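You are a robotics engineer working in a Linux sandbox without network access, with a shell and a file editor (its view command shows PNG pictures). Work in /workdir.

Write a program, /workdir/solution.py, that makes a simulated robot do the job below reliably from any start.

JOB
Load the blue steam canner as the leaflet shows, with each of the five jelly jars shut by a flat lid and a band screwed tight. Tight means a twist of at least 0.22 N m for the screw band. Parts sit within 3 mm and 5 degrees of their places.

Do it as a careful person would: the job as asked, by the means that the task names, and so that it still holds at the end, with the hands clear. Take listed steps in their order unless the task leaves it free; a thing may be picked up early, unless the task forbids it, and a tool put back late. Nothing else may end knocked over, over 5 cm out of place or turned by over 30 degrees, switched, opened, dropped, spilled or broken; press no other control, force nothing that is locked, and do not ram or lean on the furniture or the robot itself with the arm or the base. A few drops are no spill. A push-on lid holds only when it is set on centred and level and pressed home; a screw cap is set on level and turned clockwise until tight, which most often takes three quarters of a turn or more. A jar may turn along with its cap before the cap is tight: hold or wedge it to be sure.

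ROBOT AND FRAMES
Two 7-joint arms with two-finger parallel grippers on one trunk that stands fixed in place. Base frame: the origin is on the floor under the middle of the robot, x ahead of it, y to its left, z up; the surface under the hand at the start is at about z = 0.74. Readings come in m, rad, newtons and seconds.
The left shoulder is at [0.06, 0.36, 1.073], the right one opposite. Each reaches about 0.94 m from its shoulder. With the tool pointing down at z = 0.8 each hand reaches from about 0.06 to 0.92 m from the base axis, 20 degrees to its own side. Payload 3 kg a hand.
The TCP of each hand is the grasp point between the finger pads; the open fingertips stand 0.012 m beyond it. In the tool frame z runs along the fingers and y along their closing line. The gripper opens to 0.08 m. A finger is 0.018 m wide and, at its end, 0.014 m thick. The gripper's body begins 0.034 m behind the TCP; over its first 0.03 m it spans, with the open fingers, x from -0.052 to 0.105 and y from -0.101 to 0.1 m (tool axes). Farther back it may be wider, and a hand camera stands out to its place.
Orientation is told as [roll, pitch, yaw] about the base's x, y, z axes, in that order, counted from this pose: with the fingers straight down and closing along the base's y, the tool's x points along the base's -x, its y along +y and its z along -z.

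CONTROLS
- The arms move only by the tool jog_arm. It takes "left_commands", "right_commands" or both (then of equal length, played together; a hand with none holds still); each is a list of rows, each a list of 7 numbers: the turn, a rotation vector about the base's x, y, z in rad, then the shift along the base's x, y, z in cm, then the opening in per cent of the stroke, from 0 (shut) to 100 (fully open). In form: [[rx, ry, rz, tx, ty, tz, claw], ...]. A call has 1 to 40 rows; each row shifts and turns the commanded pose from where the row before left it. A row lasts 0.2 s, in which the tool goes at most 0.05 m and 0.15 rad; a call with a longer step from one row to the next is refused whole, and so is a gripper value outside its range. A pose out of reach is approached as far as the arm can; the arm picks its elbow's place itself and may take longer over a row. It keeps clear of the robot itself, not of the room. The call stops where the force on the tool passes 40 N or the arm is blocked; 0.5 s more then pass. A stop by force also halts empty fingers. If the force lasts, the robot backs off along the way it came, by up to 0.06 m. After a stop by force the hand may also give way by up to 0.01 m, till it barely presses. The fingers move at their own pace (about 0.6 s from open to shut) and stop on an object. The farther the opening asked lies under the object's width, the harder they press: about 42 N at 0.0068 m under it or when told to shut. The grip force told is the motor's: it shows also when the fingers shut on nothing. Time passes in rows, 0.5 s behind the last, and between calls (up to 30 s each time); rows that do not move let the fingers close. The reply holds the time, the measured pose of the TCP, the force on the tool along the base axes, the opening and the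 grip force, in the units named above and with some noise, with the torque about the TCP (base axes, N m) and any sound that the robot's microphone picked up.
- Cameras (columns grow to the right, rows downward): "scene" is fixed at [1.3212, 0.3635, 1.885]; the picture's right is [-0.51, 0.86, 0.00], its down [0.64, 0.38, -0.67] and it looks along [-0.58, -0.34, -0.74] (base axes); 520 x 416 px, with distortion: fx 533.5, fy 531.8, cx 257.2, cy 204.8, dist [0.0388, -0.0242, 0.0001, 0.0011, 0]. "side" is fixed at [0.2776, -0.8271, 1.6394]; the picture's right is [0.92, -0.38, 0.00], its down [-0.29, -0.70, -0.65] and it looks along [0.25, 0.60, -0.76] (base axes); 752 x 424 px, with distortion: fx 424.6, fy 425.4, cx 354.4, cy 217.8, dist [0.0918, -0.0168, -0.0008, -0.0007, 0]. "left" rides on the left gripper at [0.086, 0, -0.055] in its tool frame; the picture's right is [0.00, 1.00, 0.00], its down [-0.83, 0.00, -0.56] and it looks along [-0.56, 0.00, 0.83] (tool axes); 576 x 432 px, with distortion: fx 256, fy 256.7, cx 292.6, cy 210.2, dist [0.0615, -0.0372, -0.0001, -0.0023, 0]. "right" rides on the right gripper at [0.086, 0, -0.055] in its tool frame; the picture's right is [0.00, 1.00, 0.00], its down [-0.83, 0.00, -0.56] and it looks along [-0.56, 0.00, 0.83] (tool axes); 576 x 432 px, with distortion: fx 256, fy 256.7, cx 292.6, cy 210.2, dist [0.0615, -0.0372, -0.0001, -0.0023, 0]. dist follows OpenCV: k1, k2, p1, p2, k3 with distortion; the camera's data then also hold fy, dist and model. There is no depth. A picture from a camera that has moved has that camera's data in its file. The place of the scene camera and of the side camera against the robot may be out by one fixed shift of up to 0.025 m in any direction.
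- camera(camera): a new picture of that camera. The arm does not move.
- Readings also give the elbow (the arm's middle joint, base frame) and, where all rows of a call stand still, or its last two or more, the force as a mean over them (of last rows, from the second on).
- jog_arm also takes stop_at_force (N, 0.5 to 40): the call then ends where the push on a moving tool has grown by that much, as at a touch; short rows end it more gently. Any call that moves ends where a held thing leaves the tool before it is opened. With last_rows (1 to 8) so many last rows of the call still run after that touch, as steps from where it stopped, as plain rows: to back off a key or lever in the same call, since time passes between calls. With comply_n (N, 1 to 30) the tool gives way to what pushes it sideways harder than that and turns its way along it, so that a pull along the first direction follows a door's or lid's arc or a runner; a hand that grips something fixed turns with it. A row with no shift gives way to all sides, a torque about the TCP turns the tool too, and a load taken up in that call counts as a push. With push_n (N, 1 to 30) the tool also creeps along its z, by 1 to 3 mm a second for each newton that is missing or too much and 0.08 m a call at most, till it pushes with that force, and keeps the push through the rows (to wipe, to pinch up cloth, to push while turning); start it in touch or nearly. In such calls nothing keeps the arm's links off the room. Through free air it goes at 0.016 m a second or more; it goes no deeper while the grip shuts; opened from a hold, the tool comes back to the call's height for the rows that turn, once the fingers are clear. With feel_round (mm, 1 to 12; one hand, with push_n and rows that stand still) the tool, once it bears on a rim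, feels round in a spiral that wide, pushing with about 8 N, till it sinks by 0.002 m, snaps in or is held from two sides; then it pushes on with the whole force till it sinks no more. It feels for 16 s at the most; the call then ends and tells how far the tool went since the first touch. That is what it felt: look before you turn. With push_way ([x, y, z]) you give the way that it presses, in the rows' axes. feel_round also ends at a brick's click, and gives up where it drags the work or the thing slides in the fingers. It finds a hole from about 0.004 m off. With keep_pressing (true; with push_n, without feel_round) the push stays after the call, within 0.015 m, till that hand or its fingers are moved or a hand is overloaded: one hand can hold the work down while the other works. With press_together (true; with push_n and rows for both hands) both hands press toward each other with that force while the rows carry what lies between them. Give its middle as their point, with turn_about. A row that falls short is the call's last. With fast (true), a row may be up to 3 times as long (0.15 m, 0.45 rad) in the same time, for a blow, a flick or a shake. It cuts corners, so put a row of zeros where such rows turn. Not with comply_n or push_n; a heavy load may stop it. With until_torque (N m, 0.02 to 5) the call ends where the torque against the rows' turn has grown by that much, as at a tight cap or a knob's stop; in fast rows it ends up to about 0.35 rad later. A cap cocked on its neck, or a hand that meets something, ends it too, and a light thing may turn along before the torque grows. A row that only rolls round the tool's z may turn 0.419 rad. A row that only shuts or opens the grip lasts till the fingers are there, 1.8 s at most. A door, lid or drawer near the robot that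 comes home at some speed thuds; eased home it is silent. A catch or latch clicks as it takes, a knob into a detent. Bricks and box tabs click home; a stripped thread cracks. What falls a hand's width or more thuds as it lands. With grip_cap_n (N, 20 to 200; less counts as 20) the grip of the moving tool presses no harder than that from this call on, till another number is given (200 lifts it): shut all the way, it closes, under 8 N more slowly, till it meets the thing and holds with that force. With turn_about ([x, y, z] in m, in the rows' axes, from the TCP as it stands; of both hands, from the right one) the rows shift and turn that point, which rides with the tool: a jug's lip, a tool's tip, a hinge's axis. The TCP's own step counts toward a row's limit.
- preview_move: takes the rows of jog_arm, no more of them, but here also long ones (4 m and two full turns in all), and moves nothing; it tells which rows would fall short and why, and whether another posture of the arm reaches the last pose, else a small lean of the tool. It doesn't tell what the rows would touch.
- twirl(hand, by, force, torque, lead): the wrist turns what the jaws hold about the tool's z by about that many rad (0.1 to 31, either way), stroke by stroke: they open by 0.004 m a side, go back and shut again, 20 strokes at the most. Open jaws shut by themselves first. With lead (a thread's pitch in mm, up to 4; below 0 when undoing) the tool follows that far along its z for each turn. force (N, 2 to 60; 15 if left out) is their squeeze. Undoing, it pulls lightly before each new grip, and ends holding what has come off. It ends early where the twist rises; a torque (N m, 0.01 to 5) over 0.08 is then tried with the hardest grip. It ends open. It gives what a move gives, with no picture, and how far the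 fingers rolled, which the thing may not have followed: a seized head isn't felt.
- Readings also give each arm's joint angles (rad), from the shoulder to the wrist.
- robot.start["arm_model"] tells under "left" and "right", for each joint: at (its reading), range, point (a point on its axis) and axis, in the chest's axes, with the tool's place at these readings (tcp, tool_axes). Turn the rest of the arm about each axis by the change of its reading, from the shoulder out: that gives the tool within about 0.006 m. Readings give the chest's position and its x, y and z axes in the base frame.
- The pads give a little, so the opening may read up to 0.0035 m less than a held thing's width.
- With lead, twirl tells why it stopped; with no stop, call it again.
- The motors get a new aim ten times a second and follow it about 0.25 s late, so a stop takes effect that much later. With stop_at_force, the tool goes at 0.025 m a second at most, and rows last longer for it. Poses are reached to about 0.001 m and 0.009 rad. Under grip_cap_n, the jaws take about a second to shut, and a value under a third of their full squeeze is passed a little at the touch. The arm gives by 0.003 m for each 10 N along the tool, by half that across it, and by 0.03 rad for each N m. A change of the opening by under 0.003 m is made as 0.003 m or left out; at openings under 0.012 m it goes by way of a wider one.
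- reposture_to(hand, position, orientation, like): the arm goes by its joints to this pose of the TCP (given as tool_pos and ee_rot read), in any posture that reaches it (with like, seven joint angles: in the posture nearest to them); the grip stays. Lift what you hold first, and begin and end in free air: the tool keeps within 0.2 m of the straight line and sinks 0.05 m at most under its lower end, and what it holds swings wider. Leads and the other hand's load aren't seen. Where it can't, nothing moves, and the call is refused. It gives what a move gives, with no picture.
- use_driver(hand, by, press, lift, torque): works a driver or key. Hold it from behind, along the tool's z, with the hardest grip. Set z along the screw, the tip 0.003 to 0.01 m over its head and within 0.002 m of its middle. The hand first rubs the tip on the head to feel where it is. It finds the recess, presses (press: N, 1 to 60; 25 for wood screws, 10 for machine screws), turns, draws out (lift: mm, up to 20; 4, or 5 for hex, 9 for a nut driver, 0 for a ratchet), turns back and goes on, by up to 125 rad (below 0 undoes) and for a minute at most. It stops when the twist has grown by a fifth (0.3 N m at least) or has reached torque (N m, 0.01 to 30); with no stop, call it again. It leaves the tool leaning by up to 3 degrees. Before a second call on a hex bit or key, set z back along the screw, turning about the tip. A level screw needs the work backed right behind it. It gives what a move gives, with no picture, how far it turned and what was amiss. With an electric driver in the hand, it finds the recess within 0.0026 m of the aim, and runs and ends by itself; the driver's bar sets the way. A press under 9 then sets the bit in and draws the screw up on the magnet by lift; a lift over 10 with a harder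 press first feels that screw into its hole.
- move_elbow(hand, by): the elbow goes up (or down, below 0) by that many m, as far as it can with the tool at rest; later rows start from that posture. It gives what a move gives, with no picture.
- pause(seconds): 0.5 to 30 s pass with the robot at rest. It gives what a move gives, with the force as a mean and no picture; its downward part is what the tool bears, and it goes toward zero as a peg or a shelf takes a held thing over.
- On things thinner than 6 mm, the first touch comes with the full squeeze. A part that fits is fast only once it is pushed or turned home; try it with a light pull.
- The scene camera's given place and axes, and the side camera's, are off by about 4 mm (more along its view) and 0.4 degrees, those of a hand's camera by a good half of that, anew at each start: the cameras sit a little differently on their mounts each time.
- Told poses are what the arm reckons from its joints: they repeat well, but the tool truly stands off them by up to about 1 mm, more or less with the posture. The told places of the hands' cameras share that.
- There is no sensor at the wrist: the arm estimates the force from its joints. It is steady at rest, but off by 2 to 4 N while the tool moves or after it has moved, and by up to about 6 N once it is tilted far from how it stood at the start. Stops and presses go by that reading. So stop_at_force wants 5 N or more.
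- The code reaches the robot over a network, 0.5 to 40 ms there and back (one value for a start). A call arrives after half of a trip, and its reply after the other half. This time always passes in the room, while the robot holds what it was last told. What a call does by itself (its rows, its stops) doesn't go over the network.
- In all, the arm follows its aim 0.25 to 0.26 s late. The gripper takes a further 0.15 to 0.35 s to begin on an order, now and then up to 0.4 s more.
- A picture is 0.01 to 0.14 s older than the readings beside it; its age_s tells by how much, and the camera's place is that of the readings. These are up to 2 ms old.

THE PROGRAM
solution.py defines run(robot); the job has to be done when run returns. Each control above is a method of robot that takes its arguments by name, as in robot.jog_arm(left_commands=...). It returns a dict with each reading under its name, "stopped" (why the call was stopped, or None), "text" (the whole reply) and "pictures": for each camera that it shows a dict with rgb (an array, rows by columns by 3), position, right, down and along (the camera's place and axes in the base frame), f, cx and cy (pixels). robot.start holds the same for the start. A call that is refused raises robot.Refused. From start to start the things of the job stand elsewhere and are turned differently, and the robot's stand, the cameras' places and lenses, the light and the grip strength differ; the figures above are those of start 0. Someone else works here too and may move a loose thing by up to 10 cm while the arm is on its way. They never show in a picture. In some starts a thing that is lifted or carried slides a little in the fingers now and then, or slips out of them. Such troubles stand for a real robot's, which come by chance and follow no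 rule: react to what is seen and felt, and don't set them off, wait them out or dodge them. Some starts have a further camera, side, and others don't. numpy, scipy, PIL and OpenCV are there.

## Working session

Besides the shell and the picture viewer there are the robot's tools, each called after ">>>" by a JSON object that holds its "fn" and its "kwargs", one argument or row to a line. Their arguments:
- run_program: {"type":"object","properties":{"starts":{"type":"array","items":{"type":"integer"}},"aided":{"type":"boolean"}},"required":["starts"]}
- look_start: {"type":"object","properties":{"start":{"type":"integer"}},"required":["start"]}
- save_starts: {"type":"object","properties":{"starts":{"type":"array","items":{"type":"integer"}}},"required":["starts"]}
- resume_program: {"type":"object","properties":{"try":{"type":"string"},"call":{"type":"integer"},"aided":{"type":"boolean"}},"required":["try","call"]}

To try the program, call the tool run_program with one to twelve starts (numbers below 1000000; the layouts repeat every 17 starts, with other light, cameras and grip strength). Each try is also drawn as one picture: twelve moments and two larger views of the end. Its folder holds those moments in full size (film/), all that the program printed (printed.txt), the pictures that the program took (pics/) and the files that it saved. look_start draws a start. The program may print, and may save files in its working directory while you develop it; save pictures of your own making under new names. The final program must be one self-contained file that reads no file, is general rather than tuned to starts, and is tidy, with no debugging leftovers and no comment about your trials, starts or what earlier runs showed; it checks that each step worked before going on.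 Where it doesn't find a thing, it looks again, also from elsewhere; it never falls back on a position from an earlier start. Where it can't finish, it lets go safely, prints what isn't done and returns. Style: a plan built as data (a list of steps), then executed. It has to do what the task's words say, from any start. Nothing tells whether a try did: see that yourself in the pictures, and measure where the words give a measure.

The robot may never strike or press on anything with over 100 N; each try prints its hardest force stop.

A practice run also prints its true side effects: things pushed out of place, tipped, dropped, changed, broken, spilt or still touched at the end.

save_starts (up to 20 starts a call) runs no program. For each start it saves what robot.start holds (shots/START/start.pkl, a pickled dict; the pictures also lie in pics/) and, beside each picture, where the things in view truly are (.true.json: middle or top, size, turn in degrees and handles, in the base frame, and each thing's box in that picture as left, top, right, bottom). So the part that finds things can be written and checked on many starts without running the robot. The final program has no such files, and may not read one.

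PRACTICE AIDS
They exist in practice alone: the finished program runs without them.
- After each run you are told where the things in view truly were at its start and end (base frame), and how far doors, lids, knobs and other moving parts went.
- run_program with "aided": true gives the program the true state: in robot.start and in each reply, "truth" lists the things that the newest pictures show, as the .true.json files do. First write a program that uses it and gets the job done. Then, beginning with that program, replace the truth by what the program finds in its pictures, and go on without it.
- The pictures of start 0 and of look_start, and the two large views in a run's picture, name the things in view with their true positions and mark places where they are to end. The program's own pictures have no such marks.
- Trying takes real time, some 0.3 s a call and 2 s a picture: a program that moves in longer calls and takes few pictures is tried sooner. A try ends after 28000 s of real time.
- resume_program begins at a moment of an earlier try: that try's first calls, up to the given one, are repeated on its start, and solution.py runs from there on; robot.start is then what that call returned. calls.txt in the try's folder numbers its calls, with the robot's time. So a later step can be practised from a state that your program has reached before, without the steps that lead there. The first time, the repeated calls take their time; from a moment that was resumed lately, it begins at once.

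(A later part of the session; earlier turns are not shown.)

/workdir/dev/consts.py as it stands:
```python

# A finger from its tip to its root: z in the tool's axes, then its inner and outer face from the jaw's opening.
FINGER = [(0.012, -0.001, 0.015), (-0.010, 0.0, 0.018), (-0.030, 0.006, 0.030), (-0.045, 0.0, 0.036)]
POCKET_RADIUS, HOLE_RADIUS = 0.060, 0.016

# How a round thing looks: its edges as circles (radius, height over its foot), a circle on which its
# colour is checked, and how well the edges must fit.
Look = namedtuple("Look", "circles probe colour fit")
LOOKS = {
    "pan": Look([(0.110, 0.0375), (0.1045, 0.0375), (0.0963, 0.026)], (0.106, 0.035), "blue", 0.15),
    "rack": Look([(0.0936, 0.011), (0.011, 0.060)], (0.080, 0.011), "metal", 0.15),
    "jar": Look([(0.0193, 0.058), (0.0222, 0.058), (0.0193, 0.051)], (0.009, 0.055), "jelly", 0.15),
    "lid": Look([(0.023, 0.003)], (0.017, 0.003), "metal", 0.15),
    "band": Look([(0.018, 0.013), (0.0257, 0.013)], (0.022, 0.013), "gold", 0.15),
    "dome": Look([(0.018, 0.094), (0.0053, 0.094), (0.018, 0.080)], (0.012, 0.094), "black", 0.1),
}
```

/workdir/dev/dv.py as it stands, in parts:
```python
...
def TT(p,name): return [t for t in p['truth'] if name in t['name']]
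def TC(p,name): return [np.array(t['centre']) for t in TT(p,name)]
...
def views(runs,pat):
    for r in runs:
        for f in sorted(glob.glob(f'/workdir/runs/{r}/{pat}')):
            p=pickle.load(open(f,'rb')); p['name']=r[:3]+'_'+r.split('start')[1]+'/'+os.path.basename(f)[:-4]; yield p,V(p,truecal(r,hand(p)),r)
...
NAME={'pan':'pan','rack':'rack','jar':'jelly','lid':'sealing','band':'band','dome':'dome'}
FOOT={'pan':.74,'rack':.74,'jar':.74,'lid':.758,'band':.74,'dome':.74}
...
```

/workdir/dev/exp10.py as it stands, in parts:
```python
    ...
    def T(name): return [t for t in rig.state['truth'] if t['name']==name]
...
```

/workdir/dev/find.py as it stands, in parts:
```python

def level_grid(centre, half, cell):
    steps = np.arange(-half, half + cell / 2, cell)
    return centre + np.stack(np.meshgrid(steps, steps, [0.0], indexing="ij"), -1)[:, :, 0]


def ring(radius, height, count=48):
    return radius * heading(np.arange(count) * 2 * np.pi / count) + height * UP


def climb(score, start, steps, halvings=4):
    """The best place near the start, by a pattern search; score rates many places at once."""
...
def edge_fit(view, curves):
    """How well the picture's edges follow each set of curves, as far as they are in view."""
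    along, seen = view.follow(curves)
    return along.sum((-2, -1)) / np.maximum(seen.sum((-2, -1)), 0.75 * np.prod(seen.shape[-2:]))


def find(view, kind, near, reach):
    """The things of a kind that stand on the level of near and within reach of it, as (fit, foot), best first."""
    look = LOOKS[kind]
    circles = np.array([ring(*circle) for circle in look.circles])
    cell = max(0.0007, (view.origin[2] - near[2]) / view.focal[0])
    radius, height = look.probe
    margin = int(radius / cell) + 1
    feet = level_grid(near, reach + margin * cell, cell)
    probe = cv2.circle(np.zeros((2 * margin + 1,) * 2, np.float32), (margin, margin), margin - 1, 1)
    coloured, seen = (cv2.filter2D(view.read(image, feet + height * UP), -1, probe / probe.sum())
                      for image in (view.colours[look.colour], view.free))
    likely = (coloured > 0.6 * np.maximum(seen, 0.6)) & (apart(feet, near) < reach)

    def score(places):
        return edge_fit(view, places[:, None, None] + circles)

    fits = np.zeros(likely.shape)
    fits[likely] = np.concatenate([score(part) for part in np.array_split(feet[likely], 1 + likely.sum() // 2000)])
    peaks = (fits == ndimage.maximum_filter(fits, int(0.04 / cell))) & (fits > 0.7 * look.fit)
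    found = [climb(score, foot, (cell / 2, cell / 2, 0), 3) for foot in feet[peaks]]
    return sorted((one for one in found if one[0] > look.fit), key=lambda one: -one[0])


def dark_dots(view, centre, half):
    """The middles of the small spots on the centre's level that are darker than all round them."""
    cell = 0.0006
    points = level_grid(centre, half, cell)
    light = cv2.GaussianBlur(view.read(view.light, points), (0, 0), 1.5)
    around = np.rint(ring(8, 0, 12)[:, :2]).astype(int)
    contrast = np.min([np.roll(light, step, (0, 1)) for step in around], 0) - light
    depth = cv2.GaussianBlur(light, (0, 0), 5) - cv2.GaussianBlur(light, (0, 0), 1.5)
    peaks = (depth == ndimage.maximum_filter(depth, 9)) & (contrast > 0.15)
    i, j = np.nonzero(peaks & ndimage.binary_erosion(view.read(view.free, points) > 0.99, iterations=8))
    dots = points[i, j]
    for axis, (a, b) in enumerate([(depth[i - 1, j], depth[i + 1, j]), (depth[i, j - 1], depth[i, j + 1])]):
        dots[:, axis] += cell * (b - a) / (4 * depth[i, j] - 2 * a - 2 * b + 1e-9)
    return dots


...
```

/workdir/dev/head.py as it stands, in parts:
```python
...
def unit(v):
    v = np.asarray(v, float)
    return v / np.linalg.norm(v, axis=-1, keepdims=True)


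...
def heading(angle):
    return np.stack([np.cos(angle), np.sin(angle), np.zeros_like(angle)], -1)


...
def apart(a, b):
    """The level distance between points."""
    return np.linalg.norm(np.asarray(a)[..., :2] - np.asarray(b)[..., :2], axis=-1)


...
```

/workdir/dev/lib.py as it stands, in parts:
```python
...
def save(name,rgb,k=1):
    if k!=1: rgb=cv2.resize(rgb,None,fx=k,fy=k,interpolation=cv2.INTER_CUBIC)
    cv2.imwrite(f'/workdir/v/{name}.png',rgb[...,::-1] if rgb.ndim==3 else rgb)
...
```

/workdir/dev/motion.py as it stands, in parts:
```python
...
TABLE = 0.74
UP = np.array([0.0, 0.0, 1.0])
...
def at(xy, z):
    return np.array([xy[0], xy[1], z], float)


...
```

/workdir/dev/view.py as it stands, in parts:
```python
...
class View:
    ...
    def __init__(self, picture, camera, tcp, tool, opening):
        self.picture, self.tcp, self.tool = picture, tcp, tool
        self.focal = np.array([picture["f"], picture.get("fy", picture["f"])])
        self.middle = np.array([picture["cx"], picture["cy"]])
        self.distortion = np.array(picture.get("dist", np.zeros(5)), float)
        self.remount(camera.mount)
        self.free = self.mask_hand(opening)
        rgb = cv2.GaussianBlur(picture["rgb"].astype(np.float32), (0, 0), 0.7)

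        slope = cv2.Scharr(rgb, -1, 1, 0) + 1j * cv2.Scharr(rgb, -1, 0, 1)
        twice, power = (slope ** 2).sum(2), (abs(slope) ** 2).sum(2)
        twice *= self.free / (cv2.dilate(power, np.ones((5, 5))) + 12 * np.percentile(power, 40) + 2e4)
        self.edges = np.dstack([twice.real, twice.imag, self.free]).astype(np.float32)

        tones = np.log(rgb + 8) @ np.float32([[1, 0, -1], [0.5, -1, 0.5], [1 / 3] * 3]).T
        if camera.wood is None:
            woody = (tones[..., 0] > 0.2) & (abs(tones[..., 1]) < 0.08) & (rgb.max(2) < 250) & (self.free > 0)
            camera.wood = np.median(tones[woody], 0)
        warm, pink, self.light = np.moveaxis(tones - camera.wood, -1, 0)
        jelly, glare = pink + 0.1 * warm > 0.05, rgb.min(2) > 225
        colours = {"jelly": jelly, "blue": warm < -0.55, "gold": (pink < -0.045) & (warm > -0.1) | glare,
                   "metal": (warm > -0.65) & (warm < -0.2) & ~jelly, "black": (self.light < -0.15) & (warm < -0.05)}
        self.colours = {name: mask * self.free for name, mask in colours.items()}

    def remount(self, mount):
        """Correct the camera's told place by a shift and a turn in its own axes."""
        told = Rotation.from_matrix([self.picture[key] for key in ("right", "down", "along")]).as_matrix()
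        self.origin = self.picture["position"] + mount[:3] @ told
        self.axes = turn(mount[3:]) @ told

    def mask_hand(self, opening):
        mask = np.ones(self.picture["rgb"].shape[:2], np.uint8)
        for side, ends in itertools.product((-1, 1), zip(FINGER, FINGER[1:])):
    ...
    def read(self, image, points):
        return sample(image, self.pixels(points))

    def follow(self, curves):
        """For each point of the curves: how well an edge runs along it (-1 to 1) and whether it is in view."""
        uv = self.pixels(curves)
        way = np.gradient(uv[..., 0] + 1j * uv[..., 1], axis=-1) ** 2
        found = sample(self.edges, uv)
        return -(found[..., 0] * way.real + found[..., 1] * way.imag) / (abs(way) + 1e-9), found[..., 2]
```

```bash
cd /workdir/dev && python3 - <<'E'
s=open('find.py').read()
a=s.index('def level_grid'); b=s.index('def ring')
s=s[:a]+'''def level_grid(centre, half, cell):
    """Points on a level rectangle round the centre; half is its half size, or those along x and y."""
    steps = [np.arange(-size, size + cell / 2, cell) for size in np.broadcast_to(half, 2)]
    return centre + np.stack(np.meshgrid(*steps, [0.0], indexing="ij"), -1)[:, :, 0]


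'''+s[b:]
a=s.index('def find('); b=s.index('def dark_dots')
s=s[:a]+'''def circle_fit(view, kind, feet):
    circles = np.array([ring(*circle) for circle in LOOKS[kind].circles])
    parts = np.array_split(feet, 1 + len(feet) // 2000)
    return np.concatenate([edge_fit(view, part[:, None, None] + circles) for part in parts])


def on_circle(view, image, grid, radius, height):
    """The image's mean on a level circle round each point of the grid."""
    steps = int(radius / (grid[1, 0, 0] - grid[0, 0, 0]))
    circle = cv2.circle(np.zeros((2 * steps + 1,) * 2, np.float32), (steps, steps), steps, 1)
    return cv2.filter2D(view.read(image, grid + height * UP), -1, circle / circle.sum())


def summits(grid, scores, least, spacing):
    """The local best points of the grid, best first."""
    size = int(2 * spacing / (grid[1, 0, 0] - grid[0, 0, 0]))
    tops = (scores == ndimage.maximum_filter(scores, size)) & (scores > least)
    found = []
    for index in np.argsort(-scores[tops]):
        if all(apart(grid[tops][index], other) > spacing for _, other in found):
            found.append((scores[tops][index], grid[tops][index]))
    return found


def search(views, kind, centre, half):
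    """Things of a kind that stand on the centre's level, roughly, as (fit, foot) and best first."""
    look, grid = LOOKS[kind], level_grid(centre, half, 0.002)
    seen = np.array([on_circle(view, view.free, grid, *look.probe) for view in views])
    coloured = np.array([on_circle(view, view.colours[look.colour], grid, *look.probe) for view in views])
    likely = ndimage.maximum_filter(coloured.sum(0) > 0.5 * np.maximum(seen.sum(0), 1.0), 3)
    fits = np.zeros(seen.shape)
    for view, fit, colour in zip(views, fits, coloured):
        worth = likely & (ndimage.maximum_filter(colour, 3) > 0.4)
        fit[worth] = circle_fit(view, kind, grid[worth])
    fits = ndimage.maximum_filter(fits, (1, 5, 5)) * 0.7 + ndimage.uniform_filter(fits, (1, 3, 3)) * 0.3
    return summits(grid, (fits * seen).sum(0) / (seen.sum(0) + 0.5), 0.1, 0.04)


def search_meter(views, centre, half):
    """Small patches of metal amid other colours, as (score, point) and best first."""
    grid = level_grid(centre, half, 0.002)
    inner, outer, seen = (sum(on_circle(view, view.colours.get(colour, view.free), grid, radius, 0.016) for view in views)
                          for colour, radius in (("metal", 0.008), ("metal", 0.034), (None, 0.008)))
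    return summits(grid, cv2.GaussianBlur((inner - outer) / (seen + 0.5), (0, 0), 2), 0.1, 0.04)


'''+s[b:]
open('find.py','w').write(s)
s=open('view.py').read()
s=s.replace('''"black": (self.light < -0.15) & (warm < -0.05)}''','''"black": (self.light < -0.15) & (warm < -0.05) & ~jelly}''')
open('view.py','w').write(s)
s=open('consts.py').read()
s=s.replace('''"black", 0.1),
''','''"black", 0.1),
    "block": Look([(0.0035, 0.035)], (0.0, 0.035), "black", 0.1),
''')
open('consts.py','w').write(s)
E
cat > t8.py <<'E'
from dv import *
import time
cv2.setNumThreads(1)
for r in R11[int(sys.argv[1])::2]:
    PV=list(views([r],'p*survey*')); p=PV[0][0]; vs=[v for _,v in PV]
    for v in vs: v.remount(np.zeros(6))
    pan=TC(p,'pan')[0]; t=time.time(); o=r[4:]
    for k in [*LOOKS,'meter']:
        c=at(pan,FOOT.get(k,.74))
        F=search(vs,k,c,(.32,.66)) if k!='meter' else [f for f in search_meter(vs,c,(.32,.66)) if min(apart(f[1],t) for t in TC(p,'sealing'))>.03]; T=TC(p,NAME.get(k,'therm'))
        n={'jar':6,'lid':6,'band':6}.get(k,2)
        o+=f'\n  {k}:' if k in('jar','band') else f' {k}:'
        for f,c in F[:n]:
            d=min(apart(c,t) for t in T); o+=f' {f*100:.0f}'+(f'/{d*1e3:.0f}' if d<.02 else f'@{(c-pan)[0]*100:.0f},{(c-pan)[1]*100:.0f}')
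    print(o,f'{time.time()-t:.0f}s')
E
export OMP_NUM_THREADS=1 OPENBLAS_NUM_THREADS=1; python3 t8.py 0 > o0 & python3 t8.py 1 > o1; wait; cat o0 o1
```

```text
start17 pan: 30/4 rack: 26/2 14@5,32
  jar: 30/1 29/2 29/3 28/3 26/1 lid: 44/2 37/1 37/2 35/2 33/1 22@-2,-37
  band: 43@-3,-22 38@-12,-30 37@-12,-43 35/2 33/3 dome: 32/3 13@17,-18 block: 22@-0,-42 22@1,-31 meter: 76@8,-19 55@19,-64 16s
start20 pan: 29/0 rack: 31/1
  jar: 34/5 31/1 27/5 27/3 26/2 lid: 39/4 35/1 34/1 34/0 33/0 22@-2,-37
  band: 36@-3,-21 32@-11,-39 30/1 29@-11,-30 29/1 dome: 30/4 13@17,-11 block: 21@0,-28 21@8,-39 meter: 65/10 51@23,-63 8s
start30 pan: 31/4 rack: 22/5 17@4,40
  jar: 34/4 33/1 33/3 32/3 28/3 lid: 41/3 41/2 40/1 39/4 39/4 26@5,-46
  band: 50@-3,-16 47/4 44/2 42@-10,-26 38@-8,-39 dome: 35/4 14@21,-15 block: 25@10,-47 22@8,41 meter: 56@13,-51 51@23,-63 11s
start22 pan: 29/4 rack: 31/3 11@22,-13
  jar: 36/3 31/5 29/3 29/4 21/5 lid: 40/1 38/2 37/3 36/3 35/3 24@-1,-27
  band: 44@-4,-16 37@-12,-29 35/5 34/4 32@-20,-46 dome: 32/4 block: 23@4,-29 22@5,-36 meter: 81/12 54@8,46 8s
start28 pan: 29/4 rack: 31/5 12@24,-12
  jar: 38/3 31/2 30/3 30/4 29/4 lid: 46/3 42/4 41/3 40/3 40/2 24@7,-31
  band: 51@-3,-18 37@-12,-31 34/4 34/4 33@-13,-42 dome: 29/3 block: 21@6,-31 19@1,-30 meter: 53@-17,63 52@29,66 13s
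start32 pan: 28/0 rack: 30/3 10@26,-5
  jar: 36/0 31/2 30/1 29/1 27/4 lid: 39/4 37/3 36/1 33/3 33/2 25@25,38
  band: 48@-3,-19 41@-8,-30 40/1 39/2 38@-8,-41 dome: 25/2 block: 24@9,-42 22@2,-43 meter: 89/4 58@25,32 9s
start19 pan: 30/2 rack: 25/5 13@26,-16
  jar: 35/1 33/3 31/2 30/1 27/2 lid: 41/3 40/4 39/3 39/3 37/3 27@24,34
  band: 48@-1,-20 39@-10,-29 36@-10,-41 36/3 32/3 dome: 27/5 13@18,-16 block: 29@5,-32 23@23,34 meter: 78/18 56@22,16 12s
start21 pan: 30/2 rack: 32/1 12@20,-2
  jar: 35/1 32/2 32/2 27/1 24/2 lid: 43/1 40/2 40/1 39/1 37/2 25@1,-39
  band: 47@-5,-17 40@-14,-30 36/0 35/2 34@-14,-38 dome: 33/1 10@22,-14 block: 18@19,1 18@2,-27 meter: 84/12 56@4,46 10s
start18 pan: 29/2 rack: 23/1 15@5,40
  jar: 29/2 29/1 27/1 25/1 25/1 lid: 40/3 35/3 35/2 32/2 31/3 23@22,-14
  band: 41@-3,-20 33@-6,-38 32@-14,-40 32/2 31/2 dome: 35/1 13@19,-14 block: 26@7,-34 25@12,-45 meter: 91/5 51@21,-20 10s
start23 pan: 30/4 rack: 29/5 12@28,-20
  jar: 35/2 31/2 31/3 30/1 28/4 lid: 40/3 39/5 39/4 37/2 37/4 22@3,-37
  band: 47@-2,-16 38/3 38@-12,-28 32@-8,-47 31/4 dome: 27/4 13@28,-23 block: 25@7,-27 22@8,-35 meter: 64@9,48 64/6 9s
start31 pan: 28/3 rack: 23/3 11@26,-7
  jar: 31/2 30/1 30/3 29/1 21/4 lid: 42/2 41/1 40/1 37/3 33/2 23@23,36
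  band: 44@-8,-17 40@-12,-26 36/2 31/2 29@-17,-34 dome: 21/5 12@-5,-43 block: 28@4,-40 26@-1,-48 meter: 78/7 64@-32,13 12s
start26 pan: 29/3 rack: 31/1 12@11,35
  jar: 36/2 32/4 29/2 29/5 29/2 lid: 41/2 40/1 40/1 35/0 34/1 24@17,-16
  band: 47@-6,-20 37/2 35@-16,-31 33/0 32@-15,-41 dome: 31/2 12@14,-16 block: 27@-4,-45 26@-7,-39 meter: 88/5 62@-32,-17 10s
```

```bash
cd /workdir/dev && cat > t9.py <<'E'
from dv import *
PV=list(views(['011_start17'],'p*thermo*')); vs=[v for _,v in PV]; p=PV[0][0]; pan=TC(p,'pan')[0]
best=[]
for z in np.arange(.76,.79,.001):
    D=[dark_dots(v,at(pan+[.05,-.19,0],z),.05) for v in vs]
    if all(len(d) for d in D):
        e=min((apart(a,b)+apart(a,c),tuple(a)) for a in D[0] for b in D[1] for c in D[2]); best.append(e)
e,c=min(best); c=np.array(c); print(e,c,c-pan)
print([ (round(float(np.mean([edge_fit(v,(c+ring(r,0))[None]) for v in vs])),2),round(float(r),4)) for r in np.arange(.002,.005,.0004)])
ims=[np.clip(v.read(v.picture['rgb'],level_grid(c,.05,.00025)),0,255).astype(np.uint8) for v in vs]
for r in R11[:9]:
    P=list(views([r],'p00[0-2]*')); pan=TC(P[0][0],'pan')[0]
    for p,v in P[1:2]: ims.append(v.read(v.picture['rgb'],level_grid(at(pan+[.05,-.19,0],c[2]),.05,.00025)))
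save('a',grid(ims,4))
E
python3 t9.py
```

```text
0.0006438046208944405 [ 0.69581436 -0.34370731  0.766     ] [ 0.08781436 -0.20570731  0.007     ]
[(0.13, 0.002), (0.22, 0.0024), (0.33, 0.0028), (0.43, 0.0032), (0.46, 0.0036), (0.43, 0.004), (0.39, 0.0044), (0.31, 0.0048)]
```

View /workdir/v/a.png

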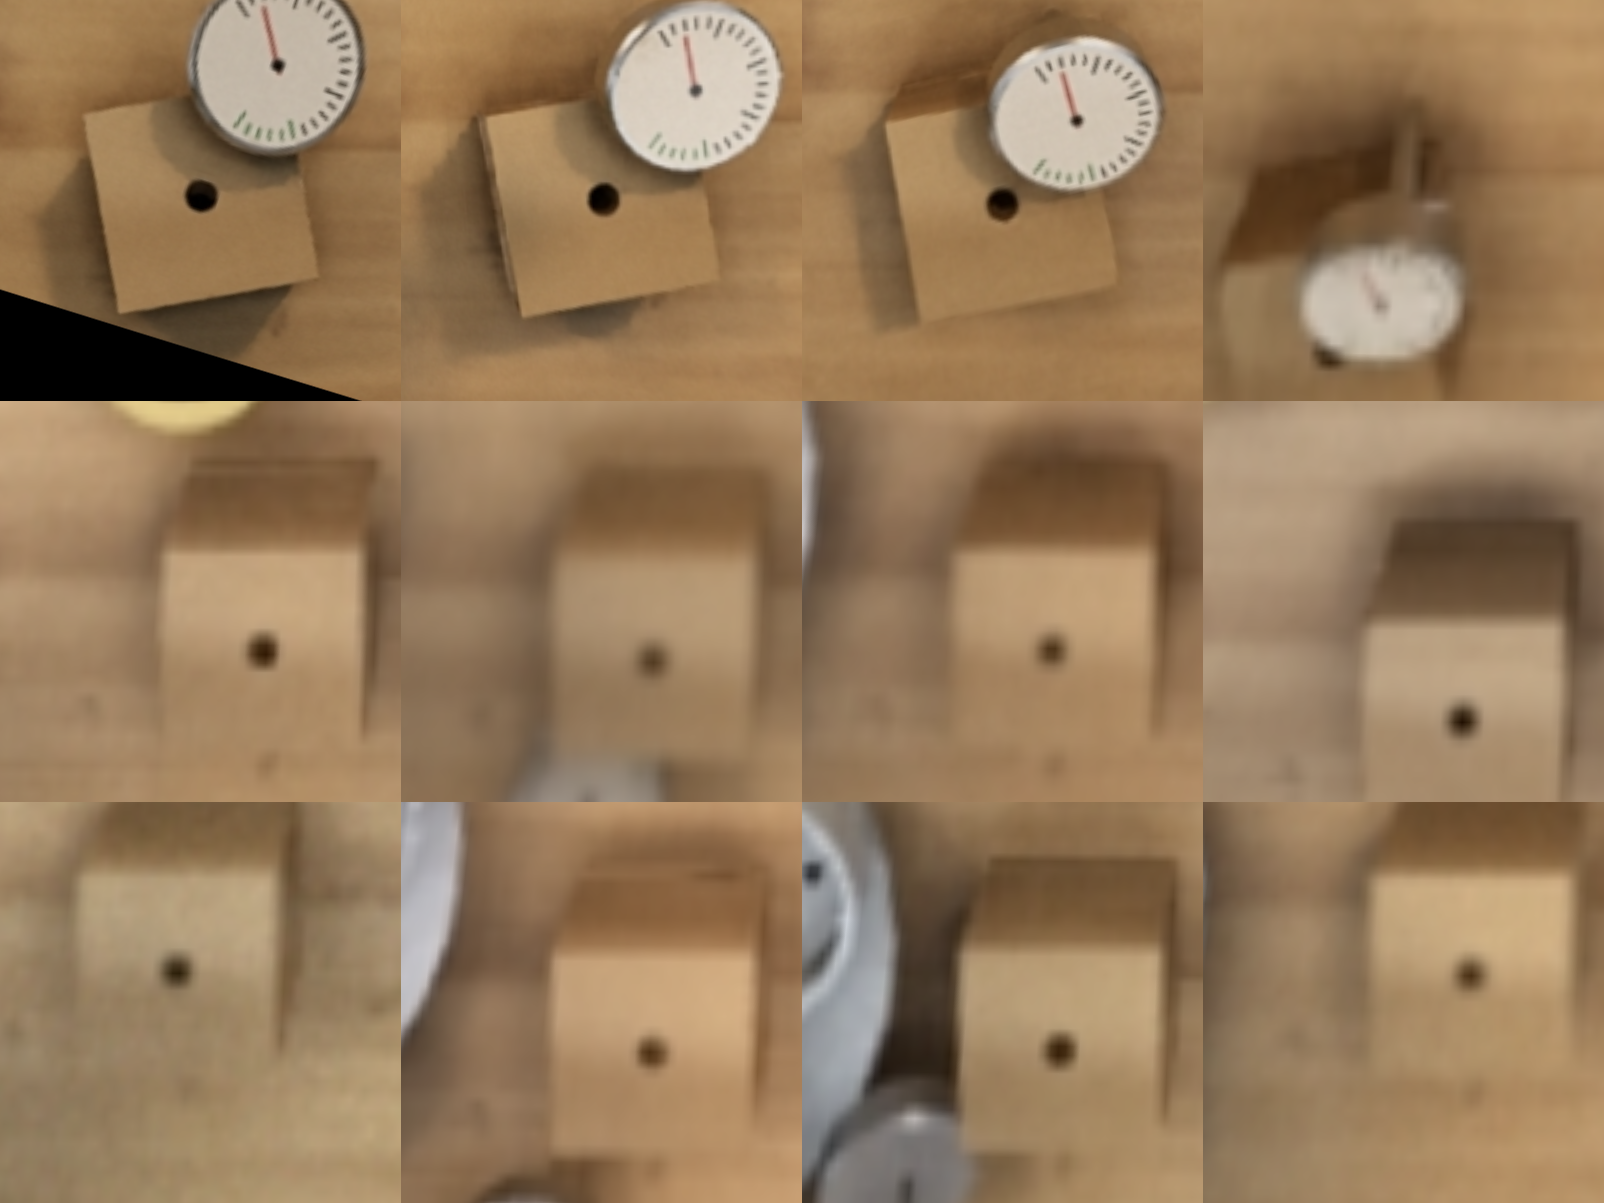

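```bash
cd /workdir/dev && python3 - <<'E'
s=open('consts.py').read()
s=s.replace('''Look([(0.0035, 0.035)], (0.0, 0.035), "black", 0.1)''','''Look([(0.0036, 0.027)], (0.0, 0.027), "spot", 0.1)''')
s=s.replace("POCKET_RADIUS, HOLE_RADIUS = 0.060, 0.016\n","POCKET_RADIUS, HOLE_RADIUS = 0.060, 0.016\nDIAL_RADIUS, DIAL_HALF, STEM_RADIUS, STEM_TIP = 0.020, 0.0055, 0.003, 0.0415\n")
open('consts.py','w').write(s)
s=open('view.py').read()
a=s.index('        jelly, glare'); b=s.index('        self.colours =')
s=s[:a]+'''        jelly, glare = pink + 0.1 * warm > 0.05, rgb.min(2) > 225
        wood = (abs(warm) < 0.2) & (abs(pink) < 0.06)
        spot = cv2.morphologyEx(self.light, cv2.MORPH_BLACKHAT, np.ones((9, 9))) > 0.15
        colours = {
            "wood": wood,
            "jelly": jelly,
            "blue": warm < -0.55,
            "gold": (pink < -0.045) & (warm > -0.1) | glare,
            "metal": (warm > -0.65) & (warm < -0.2) & ~jelly,
            "black": (self.light < -0.15) & (warm < -0.05) & ~jelly,
            "spot": cv2.dilate(np.uint8(spot & (cv2.blur(np.float32(wood), (15, 15)) > 0.7)), np.ones((3, 3))),
        }
'''+s[b:]
open('view.py','w').write(s)
s=open('find.py').read()
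a=s.index('def search_meter'); b=s.index('def dark_dots')
s=s[:a]+'''def search_meter(views, centre, half):
    """Small patches of metal on the wood, as (score, point) and best first."""
    grid = level_grid(centre, half, 0.002)

    def share(colour, radius):
        found = sum(on_circle(view, view.colours[colour], grid, radius, 0.016) for view in views)
        return found / (0.5 + sum(on_circle(view, view.free, grid, radius, 0.016) for view in views))

    scores = (share("metal", 0.008) - share("metal", 0.034)).clip(0) * np.sqrt(share("wood", 0.04).clip(0))
    return summits(grid, cv2.GaussianBlur(scores, (0, 0), 2), 0.1, 0.04)


def meter_fit(view, dials, axes):
    """How well thermometers with these dial middles and stem directions explain the picture."""
    dials, axes = dials[:, None], axes[:, None]
    towards = view.origin - dials
    facing = (towards * axes).sum(-1)
    across = unit(np.cross(axes, towards))
    near = np.cross(across, axes)
    x, y, _ = ring(DIAL_RADIUS, 0, 40).T
    rim = x[:, None] * near + y[:, None] * across
    along = np.linspace(DIAL_HALF + 0.002, STEM_TIP, 20)[:, None]
    sides = np.r_[np.full(20, STEM_RADIUS), np.full(20, -STEM_RADIUS)][:, None]
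    stem = np.r_[along, along[::-1]] * axes + sides * across
    curves = dials[:, None] + np.stack([rim - DIAL_HALF * axes, rim + DIAL_HALF * axes, stem], 1)
    hidden = np.linalg.norm(np.cross(stem - DIAL_HALF * axes, unit(towards)), axis=-1) < (
        DIAL_RADIUS * -facing / np.linalg.norm(towards, axis=-1))
    shown = np.stack([(x > 0) | (facing < 0), (x > 0) | (facing > 0), ~hidden], 1)
    inside = dials + np.concatenate([0.8 * rim[:, ::2], along * axes], 1)
    return (view.follow(curves)[0] * shown).mean((1, 2)) + 0.4 * view.read(view.colours["metal"], inside).mean(1)


def refine_meter(views, dial, axis, step=0.002):
    """The fit, dial middle and stem direction of the thermometer near this pose."""
    first = unit(np.cross(axis, [0.6, 0.7, 0.4]))
    tips = np.array([first, np.cross(axis, first)]) / 0.03

    def score(poses):
        return np.mean([meter_fit(view, poses[:, :3], unit(axis + poses[:, 3:] @ tips)) for view in views], 0)

    fit, pose = climb(score, np.r_[dial, 0, 0], [step] * 5)
    return fit, pose[:3], unit(axis + pose[3:] @ tips)


def find_meter(views, near):
    """The thermometer near a point, tried in each way that it can rest: on its face, lying or stem down."""
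    rests = [(DIAL_HALF, UP), (STEM_TIP, -UP)]
    rests += [(0.0205, 0.906 * heading(angle) - 0.423 * UP) for angle in np.radians(np.arange(0, 360, 20))]
    tries = []
    for height, axis in rests:
        dials = level_grid(at(near, TABLE + height), 0.03, 0.003).reshape(-1, 3)
        fits = sum(meter_fit(view, dials, np.broadcast_to(axis, dials.shape)) for view in views)
        tries.append((fits.max(), dials[fits.argmax()], axis))
    tries.sort(key=lambda one: -one[0])
    return max((refine_meter(views, dial, axis) for _, dial, axis in tries[:4]), key=lambda one: one[0])


'''+s[b:]
open('find.py','w').write(s)
E
cat > t10.py <<'E'
from dv import *
import time
cv2.setNumThreads(1)
for r in R11[int(sys.argv[1])::2]:
    PV=list(views([r],'p*survey*')); p=PV[0][0]; vs=[v for _,v in PV]
    for v in vs: v.remount(np.zeros(6))
    pan=at(TC(p,'pan')[0],.74); T=TT(p,'therm')[0]
    B=search(vs,'block',pan,(.32,.66)); M=[f for f in search_meter(vs,pan,(.32,.66)) if min(apart(f[1],t) for t in TC(p,'sealing'))>.03 and apart(f[1],TC(p,'dome')[0])>.11 and apart(f[1],TC(p,'rack')[0])>.1]
    F=lambda L:[f'{f:.2f}@{(c-pan)[0]*100:.0f},{(c-pan)[1]*100:.0f}' for f,c in L[:2]]
    PV=list(views([r],'p*thermo*')); T=TT(PV[0][0],'therm')[0]; t=time.time(); f,d,a=find_meter([v for _,v in PV],M[0][1]); t=time.time()-t
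    g=find_meter([v for _,v in PV],M[0][1]+[.07,.0,0])[0]
    print(r[4:],F(B),F(M),f'fit {f:.2f} (off {g:.2f}) err',((d+.018*a-T['centre'])*1e3).round(1),'tilt',np.degrees(np.arccos(-a[2])).round(1),T['tilt'],f'{t:.1f}s')
E
export OMP_NUM_THREADS=1 OPENBLAS_NUM_THREADS=1; python3 t10.py 0 > o0 & python3 t10.py 1 > o1; wait; cat o0 o1
```

```text
start17 ['0.26@9,-21', '0.24@18,-19'] ['0.64@8,-19', '0.42@19,-63'] fit 0.53 (off 0.33) err [3.7 2.9 1.2] tilt 7.4 15 1.9s
start20 ['0.34@6,-18', '0.18@-21,-33'] ['0.57@12,-19', '0.34@-11,66'] fit 0.65 (off 0.37) err [ 0.3 -0.  -0.7] tilt 64.8 65 1.7s
start30 ['0.42@8,-18', '0.18@-18,-15'] ['0.33@19,-6', '0.32@25,18'] fit 0.62 (off 0.44) err [-0.6  0.8  0.3] tilt 64.8 65 2.0s
start22 ['0.33@6,-18', '0.16@-19,-20'] ['0.76@13,-21', '0.37@18,44'] fit 0.68 (off 0.36) err [ 0.4 -1.1 -1. ] tilt 176.6 180 1.7s
start28 ['0.37@4,-18', '0.17@-19,-19'] ['0.36@17,-23', '0.33@17,16'] fit 0.20 (off 0.20) err [116.2 -91.  -13.8] tilt 56.2 180 1.5s
start32 ['0.37@8,-19', '0.17@-20,-33'] ['0.84@-14,-6', '0.39@24,17'] fit 0.82 (off 0.29) err [-1.  0. -4.] tilt 179.3 180 2.3s
start19 ['0.33@6,-18', '0.16@-18,-24'] ['0.73@-11,-12', '0.39@22,16'] fit 0.62 (off 0.31) err [-0.4  0.2 -1.1] tilt 65.9 65 1.6s
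start21 ['0.41@6,-18', '0.21@17,-13'] ['0.79@-22,1', '0.37@14,20'] fit 0.64 (off 0.28) err [-0.3 -0.1 -2.9] tilt 65.0 65 1.3s
start18 ['0.36@4,-20', '0.20@-20,-16'] ['0.74@-13,0', '0.38@21,-20'] fit 0.69 (off 0.36) err [-0.5 -0.3 -4.5] tilt 178.3 180 1.8s
start23 ['0.36@6,-17', '0.17@-19,-13'] ['0.53@10,-21', '0.36@20,10'] fit 0.69 (off 0.33) err [-0.3  0.  -1.5] tilt 163.2 163 1.2s
start31 ['0.35@2,-17', '0.18@-27,-32'] ['0.71@13,-27', '0.52@-32,-5'] fit 0.62 (off 0.49) err [ 1.5  0.5 -2.5] tilt 177.4 180 1.5s
start26 ['0.28@2,-18', '0.18@-23,-14'] ['0.83@4,-28', '0.50@-32,-16'] fit 0.72 (off 0.31) err [ 1.   0.9 -2. ] tilt 178.3 180 2.1s
```

```bash
cd /workdir; ls; ls dev; cat dev/head.py dev/consts.py dev/view.py
```

```text
dev
pics
runs
shots
solution.py
start0
v
armdata.py
base.py
cache_009_start1_left.pkl
cache_009_start1_right.pkl
cache_009_start2_left.pkl
cache_009_start2_right.pkl
cache_009_start3_left.pkl
cache_009_start3_right.pkl
cache_009_start4_left.pkl
cache_009_start4_right.pkl
cache_009_start6_left.pkl
cache_009_start6_right.pkl
cache_009_start9_left.pkl
cache_009_start9_right.pkl
cache_011_start17_left.pkl
cache_011_start17_right.pkl
cache_011_start18_right.pkl
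cache_011_start19_left.pkl
cache_011_start19_right.pkl
cache_011_start20_left.pkl
cache_011_start20_right.pkl
cache_011_start21_left.pkl
cache_011_start21_right.pkl
cache_011_start22_left.pkl
cache_011_start22_right.pkl
cache_011_start23_left.pkl
cache_011_start23_right.pkl
cache_011_start26_left.pkl
cache_011_start26_right.pkl
cache_011_start28_left.pkl
cache_011_start28_right.pkl
cache_011_start30_left.pkl
cache_011_start30_right.pkl
cache_011_start31_left.pkl
cache_011_start31_right.pkl
cache_011_start32_left.pkl
cache_011_start32_right.pkl
cal011.pkl
col.pkl
consts.py
dv.py
exp10.py
find.py
head.py
kin.py
lib.py
motion.py
o0
o1
pr.sh
t1.py
t10.py
t2.py
t3.py
t4.py
t5.py
t6.py
t7.py
t8.py
t9.py
view.py
import itertools
from collections import namedtuple

import cv2
import numpy as np
from scipy import ndimage
from scipy.optimize import least_squares
from scipy.spatial.transform import Rotation

TABLE = 0.74
UP = np.array([0.0, 0.0, 1.0])
TOOL_DOWN = np.diag([-1.0, 1.0, -1.0])


def unit(v):
    v = np.asarray(v, float)
    return v / np.linalg.norm(v, axis=-1, keepdims=True)


def turn(vector):
    return Rotation.from_rotvec(vector).as_matrix()


def heading(angle):
    return np.stack([np.cos(angle), np.sin(angle), np.zeros_like(angle)], -1)


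def wrap(angle):
    return (angle + np.pi) % (2 * np.pi) - np.pi


def at(point, z):
    return np.array([point[0], point[1], z], float)


def apart(a, b):
    """The level distance between points."""
    return np.linalg.norm(np.asarray(a)[..., :2] - np.asarray(b)[..., :2], axis=-1)


def bearing(point, origin):
    return np.arctan2(point[1] - origin[1], point[0] - origin[0])


# A finger from its tip to its root: z in the tool's axes, then its inner and outer face from the jaw's opening.
FINGER = [(0.012, -0.001, 0.015), (-0.010, 0.0, 0.018), (-0.030, 0.006, 0.030), (-0.045, 0.0, 0.036)]
POCKET_RADIUS, HOLE_RADIUS = 0.060, 0.016
DIAL_RADIUS, DIAL_HALF, STEM_RADIUS, STEM_TIP = 0.020, 0.0055, 0.003, 0.0415

# How a round thing looks: its edges as circles (radius, height over its foot), a circle on which its
# colour is checked, and how well the edges must fit.
Look = namedtuple("Look", "circles probe colour fit")
LOOKS = {
    "pan": Look([(0.110, 0.0375), (0.1045, 0.0375), (0.0963, 0.026)], (0.106, 0.035), "blue", 0.15),
    "rack": Look([(0.0936, 0.011), (0.011, 0.060)], (0.080, 0.011), "metal", 0.15),
    "jar": Look([(0.0193, 0.058), (0.0222, 0.058), (0.0193, 0.051)], (0.009, 0.055), "jelly", 0.15),
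    "lid": Look([(0.023, 0.003)], (0.017, 0.003), "metal", 0.15),
    "band": Look([(0.018, 0.013), (0.0257, 0.013)], (0.022, 0.013), "gold", 0.15),
    "dome": Look([(0.018, 0.094), (0.0053, 0.094), (0.018, 0.080)], (0.012, 0.094), "black", 0.1),
    "block": Look([(0.0036, 0.027)], (0.0, 0.027), "spot", 0.1),
}

def sample(image, uv):
    """The image's values between its pixels; zero outside it."""
    flat = uv.reshape(-1, 2)
    padded = np.zeros((len(flat) // 1024 * 1024 + 1024, 2), np.float32)
    padded[:len(flat)] = flat
    values = cv2.remap(image, padded.reshape(-1, 1024, 2), None, cv2.INTER_LINEAR)
    return values.reshape(-1, *image.shape[2:])[:len(flat)].reshape(uv.shape[:-1] + image.shape[2:])


class Camera:
    """What is learnt of a hand's camera: its true place on the mount and how it shows the table's wood."""

    def __init__(self):
        self.mount = np.zeros(6)
        self.wood = None


class View:
    """A picture of a hand's camera, with its colours and edges and without the hand itself."""

    def __init__(self, picture, camera, tcp, tool, opening):
        self.picture, self.tcp, self.tool = picture, tcp, tool
        self.focal = np.array([picture["f"], picture.get("fy", picture["f"])])
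        self.middle = np.array([picture["cx"], picture["cy"]])
        self.distortion = np.array(picture.get("dist", np.zeros(5)), float)
        self.remount(camera.mount)
        self.free = self.mask_hand(opening)
        rgb = cv2.GaussianBlur(picture["rgb"].astype(np.float32), (0, 0), 0.7)

        slope = cv2.Scharr(rgb, -1, 1, 0) + 1j * cv2.Scharr(rgb, -1, 0, 1)
        twice, power = (slope ** 2).sum(2), (abs(slope) ** 2).sum(2)
        twice *= self.free / (cv2.dilate(power, np.ones((5, 5))) + 12 * np.percentile(power, 40) + 2e4)
        self.edges = np.dstack([twice.real, twice.imag, self.free]).astype(np.float32)

        tones = np.log(rgb + 8) @ np.float32([[1, 0, -1], [0.5, -1, 0.5], [1 / 3] * 3]).T
        if camera.wood is None:
            woody = (tones[..., 0] > 0.2) & (abs(tones[..., 1]) < 0.08) & (rgb.max(2) < 250) & (self.free > 0)
            camera.wood = np.median(tones[woody], 0)
        warm, pink, self.light = np.moveaxis(tones - camera.wood, -1, 0)
        jelly, glare = pink + 0.1 * warm > 0.05, rgb.min(2) > 225
        wood = (abs(warm) < 0.2) & (abs(pink) < 0.06)
        spot = cv2.morphologyEx(self.light, cv2.MORPH_BLACKHAT, np.ones((9, 9))) > 0.15
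        colours = {
            "wood": wood,
            "jelly": jelly,
            "blue": warm < -0.55,
            "gold": (pink < -0.045) & (warm > -0.1) | glare,
            "metal": (warm > -0.65) & (warm < -0.2) & ~jelly,
            "black": (self.light < -0.15) & (warm < -0.05) & ~jelly,
            "spot": cv2.dilate(np.uint8(spot & (cv2.blur(np.float32(wood), (15, 15)) > 0.7)), np.ones((3, 3))),
        }
        self.colours = {name: mask * self.free for name, mask in colours.items()}

    def remount(self, mount):
        """Correct the camera's told place by a shift and a turn in its own axes."""
        told = Rotation.from_matrix([self.picture[key] for key in ("right", "down", "along")]).as_matrix()
        self.origin = self.picture["position"] + mount[:3] @ told
        self.axes = turn(mount[3:]) @ told

    def mask_hand(self, opening):
        mask = np.ones(self.picture["rgb"].shape[:2], np.uint8)
        for side, ends in itertools.product((-1, 1), zip(FINGER, FINGER[1:])):
            corners = [(x, side * (opening / 2 + y), z) for z, *ys in ends for y in ys for x in (-0.011, 0.011)]
            outline = self.pixels(self.tcp + corners @ self.tool.T).astype(np.int32)
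            cv2.fillConvexPoly(mask, cv2.convexHull(outline), 0)
        mask[-25:] = 0
        return cv2.erode(mask, np.ones((5, 5)), borderValue=0).astype(np.float32)

    def pixels(self, points):
        x, y, z = np.tensordot(self.axes, points - self.origin, (1, -1))
        x, y = x / np.maximum(z, 1e-3), y / np.maximum(z, 1e-3)
        k1, k2, p1, p2, k3 = self.distortion
        r2 = np.minimum(x * x + y * y, 2.3)
        radial = 1 + r2 * (k1 + r2 * (k2 + r2 * k3)) + 2 * np.clip(p1 * y + p2 * x, -0.1, 0.1)
        return np.stack([x * radial + p2 * r2, y * radial + p1 * r2], -1) * self.focal + self.middle

    def ground(self, uv, z):
        """Where the rays of these pixels meet the level z."""
        flat = cv2.undistortPoints(((uv - self.middle) / self.focal).reshape(-1, 1, 2), np.eye(3), self.distortion)
        rays = np.c_[flat[:, 0], np.ones(len(flat))] @ self.axes
        return self.origin + rays * (z - self.origin[2]) / rays[:, 2:]

    def read(self, image, points):
        return sample(image, self.pixels(points))

    def follow(self, curves):
        """For each point of the curves: how well an edge runs along it (-1 to 1) and whether it is in view."""
        uv = self.pixels(curves)
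        way = np.gradient(uv[..., 0] + 1j * uv[..., 1], axis=-1) ** 2
        found = sample(self.edges, uv)
        return -(found[..., 0] * way.real + found[..., 1] * way.imag) / (abs(way) + 1e-9), found[..., 2]
```

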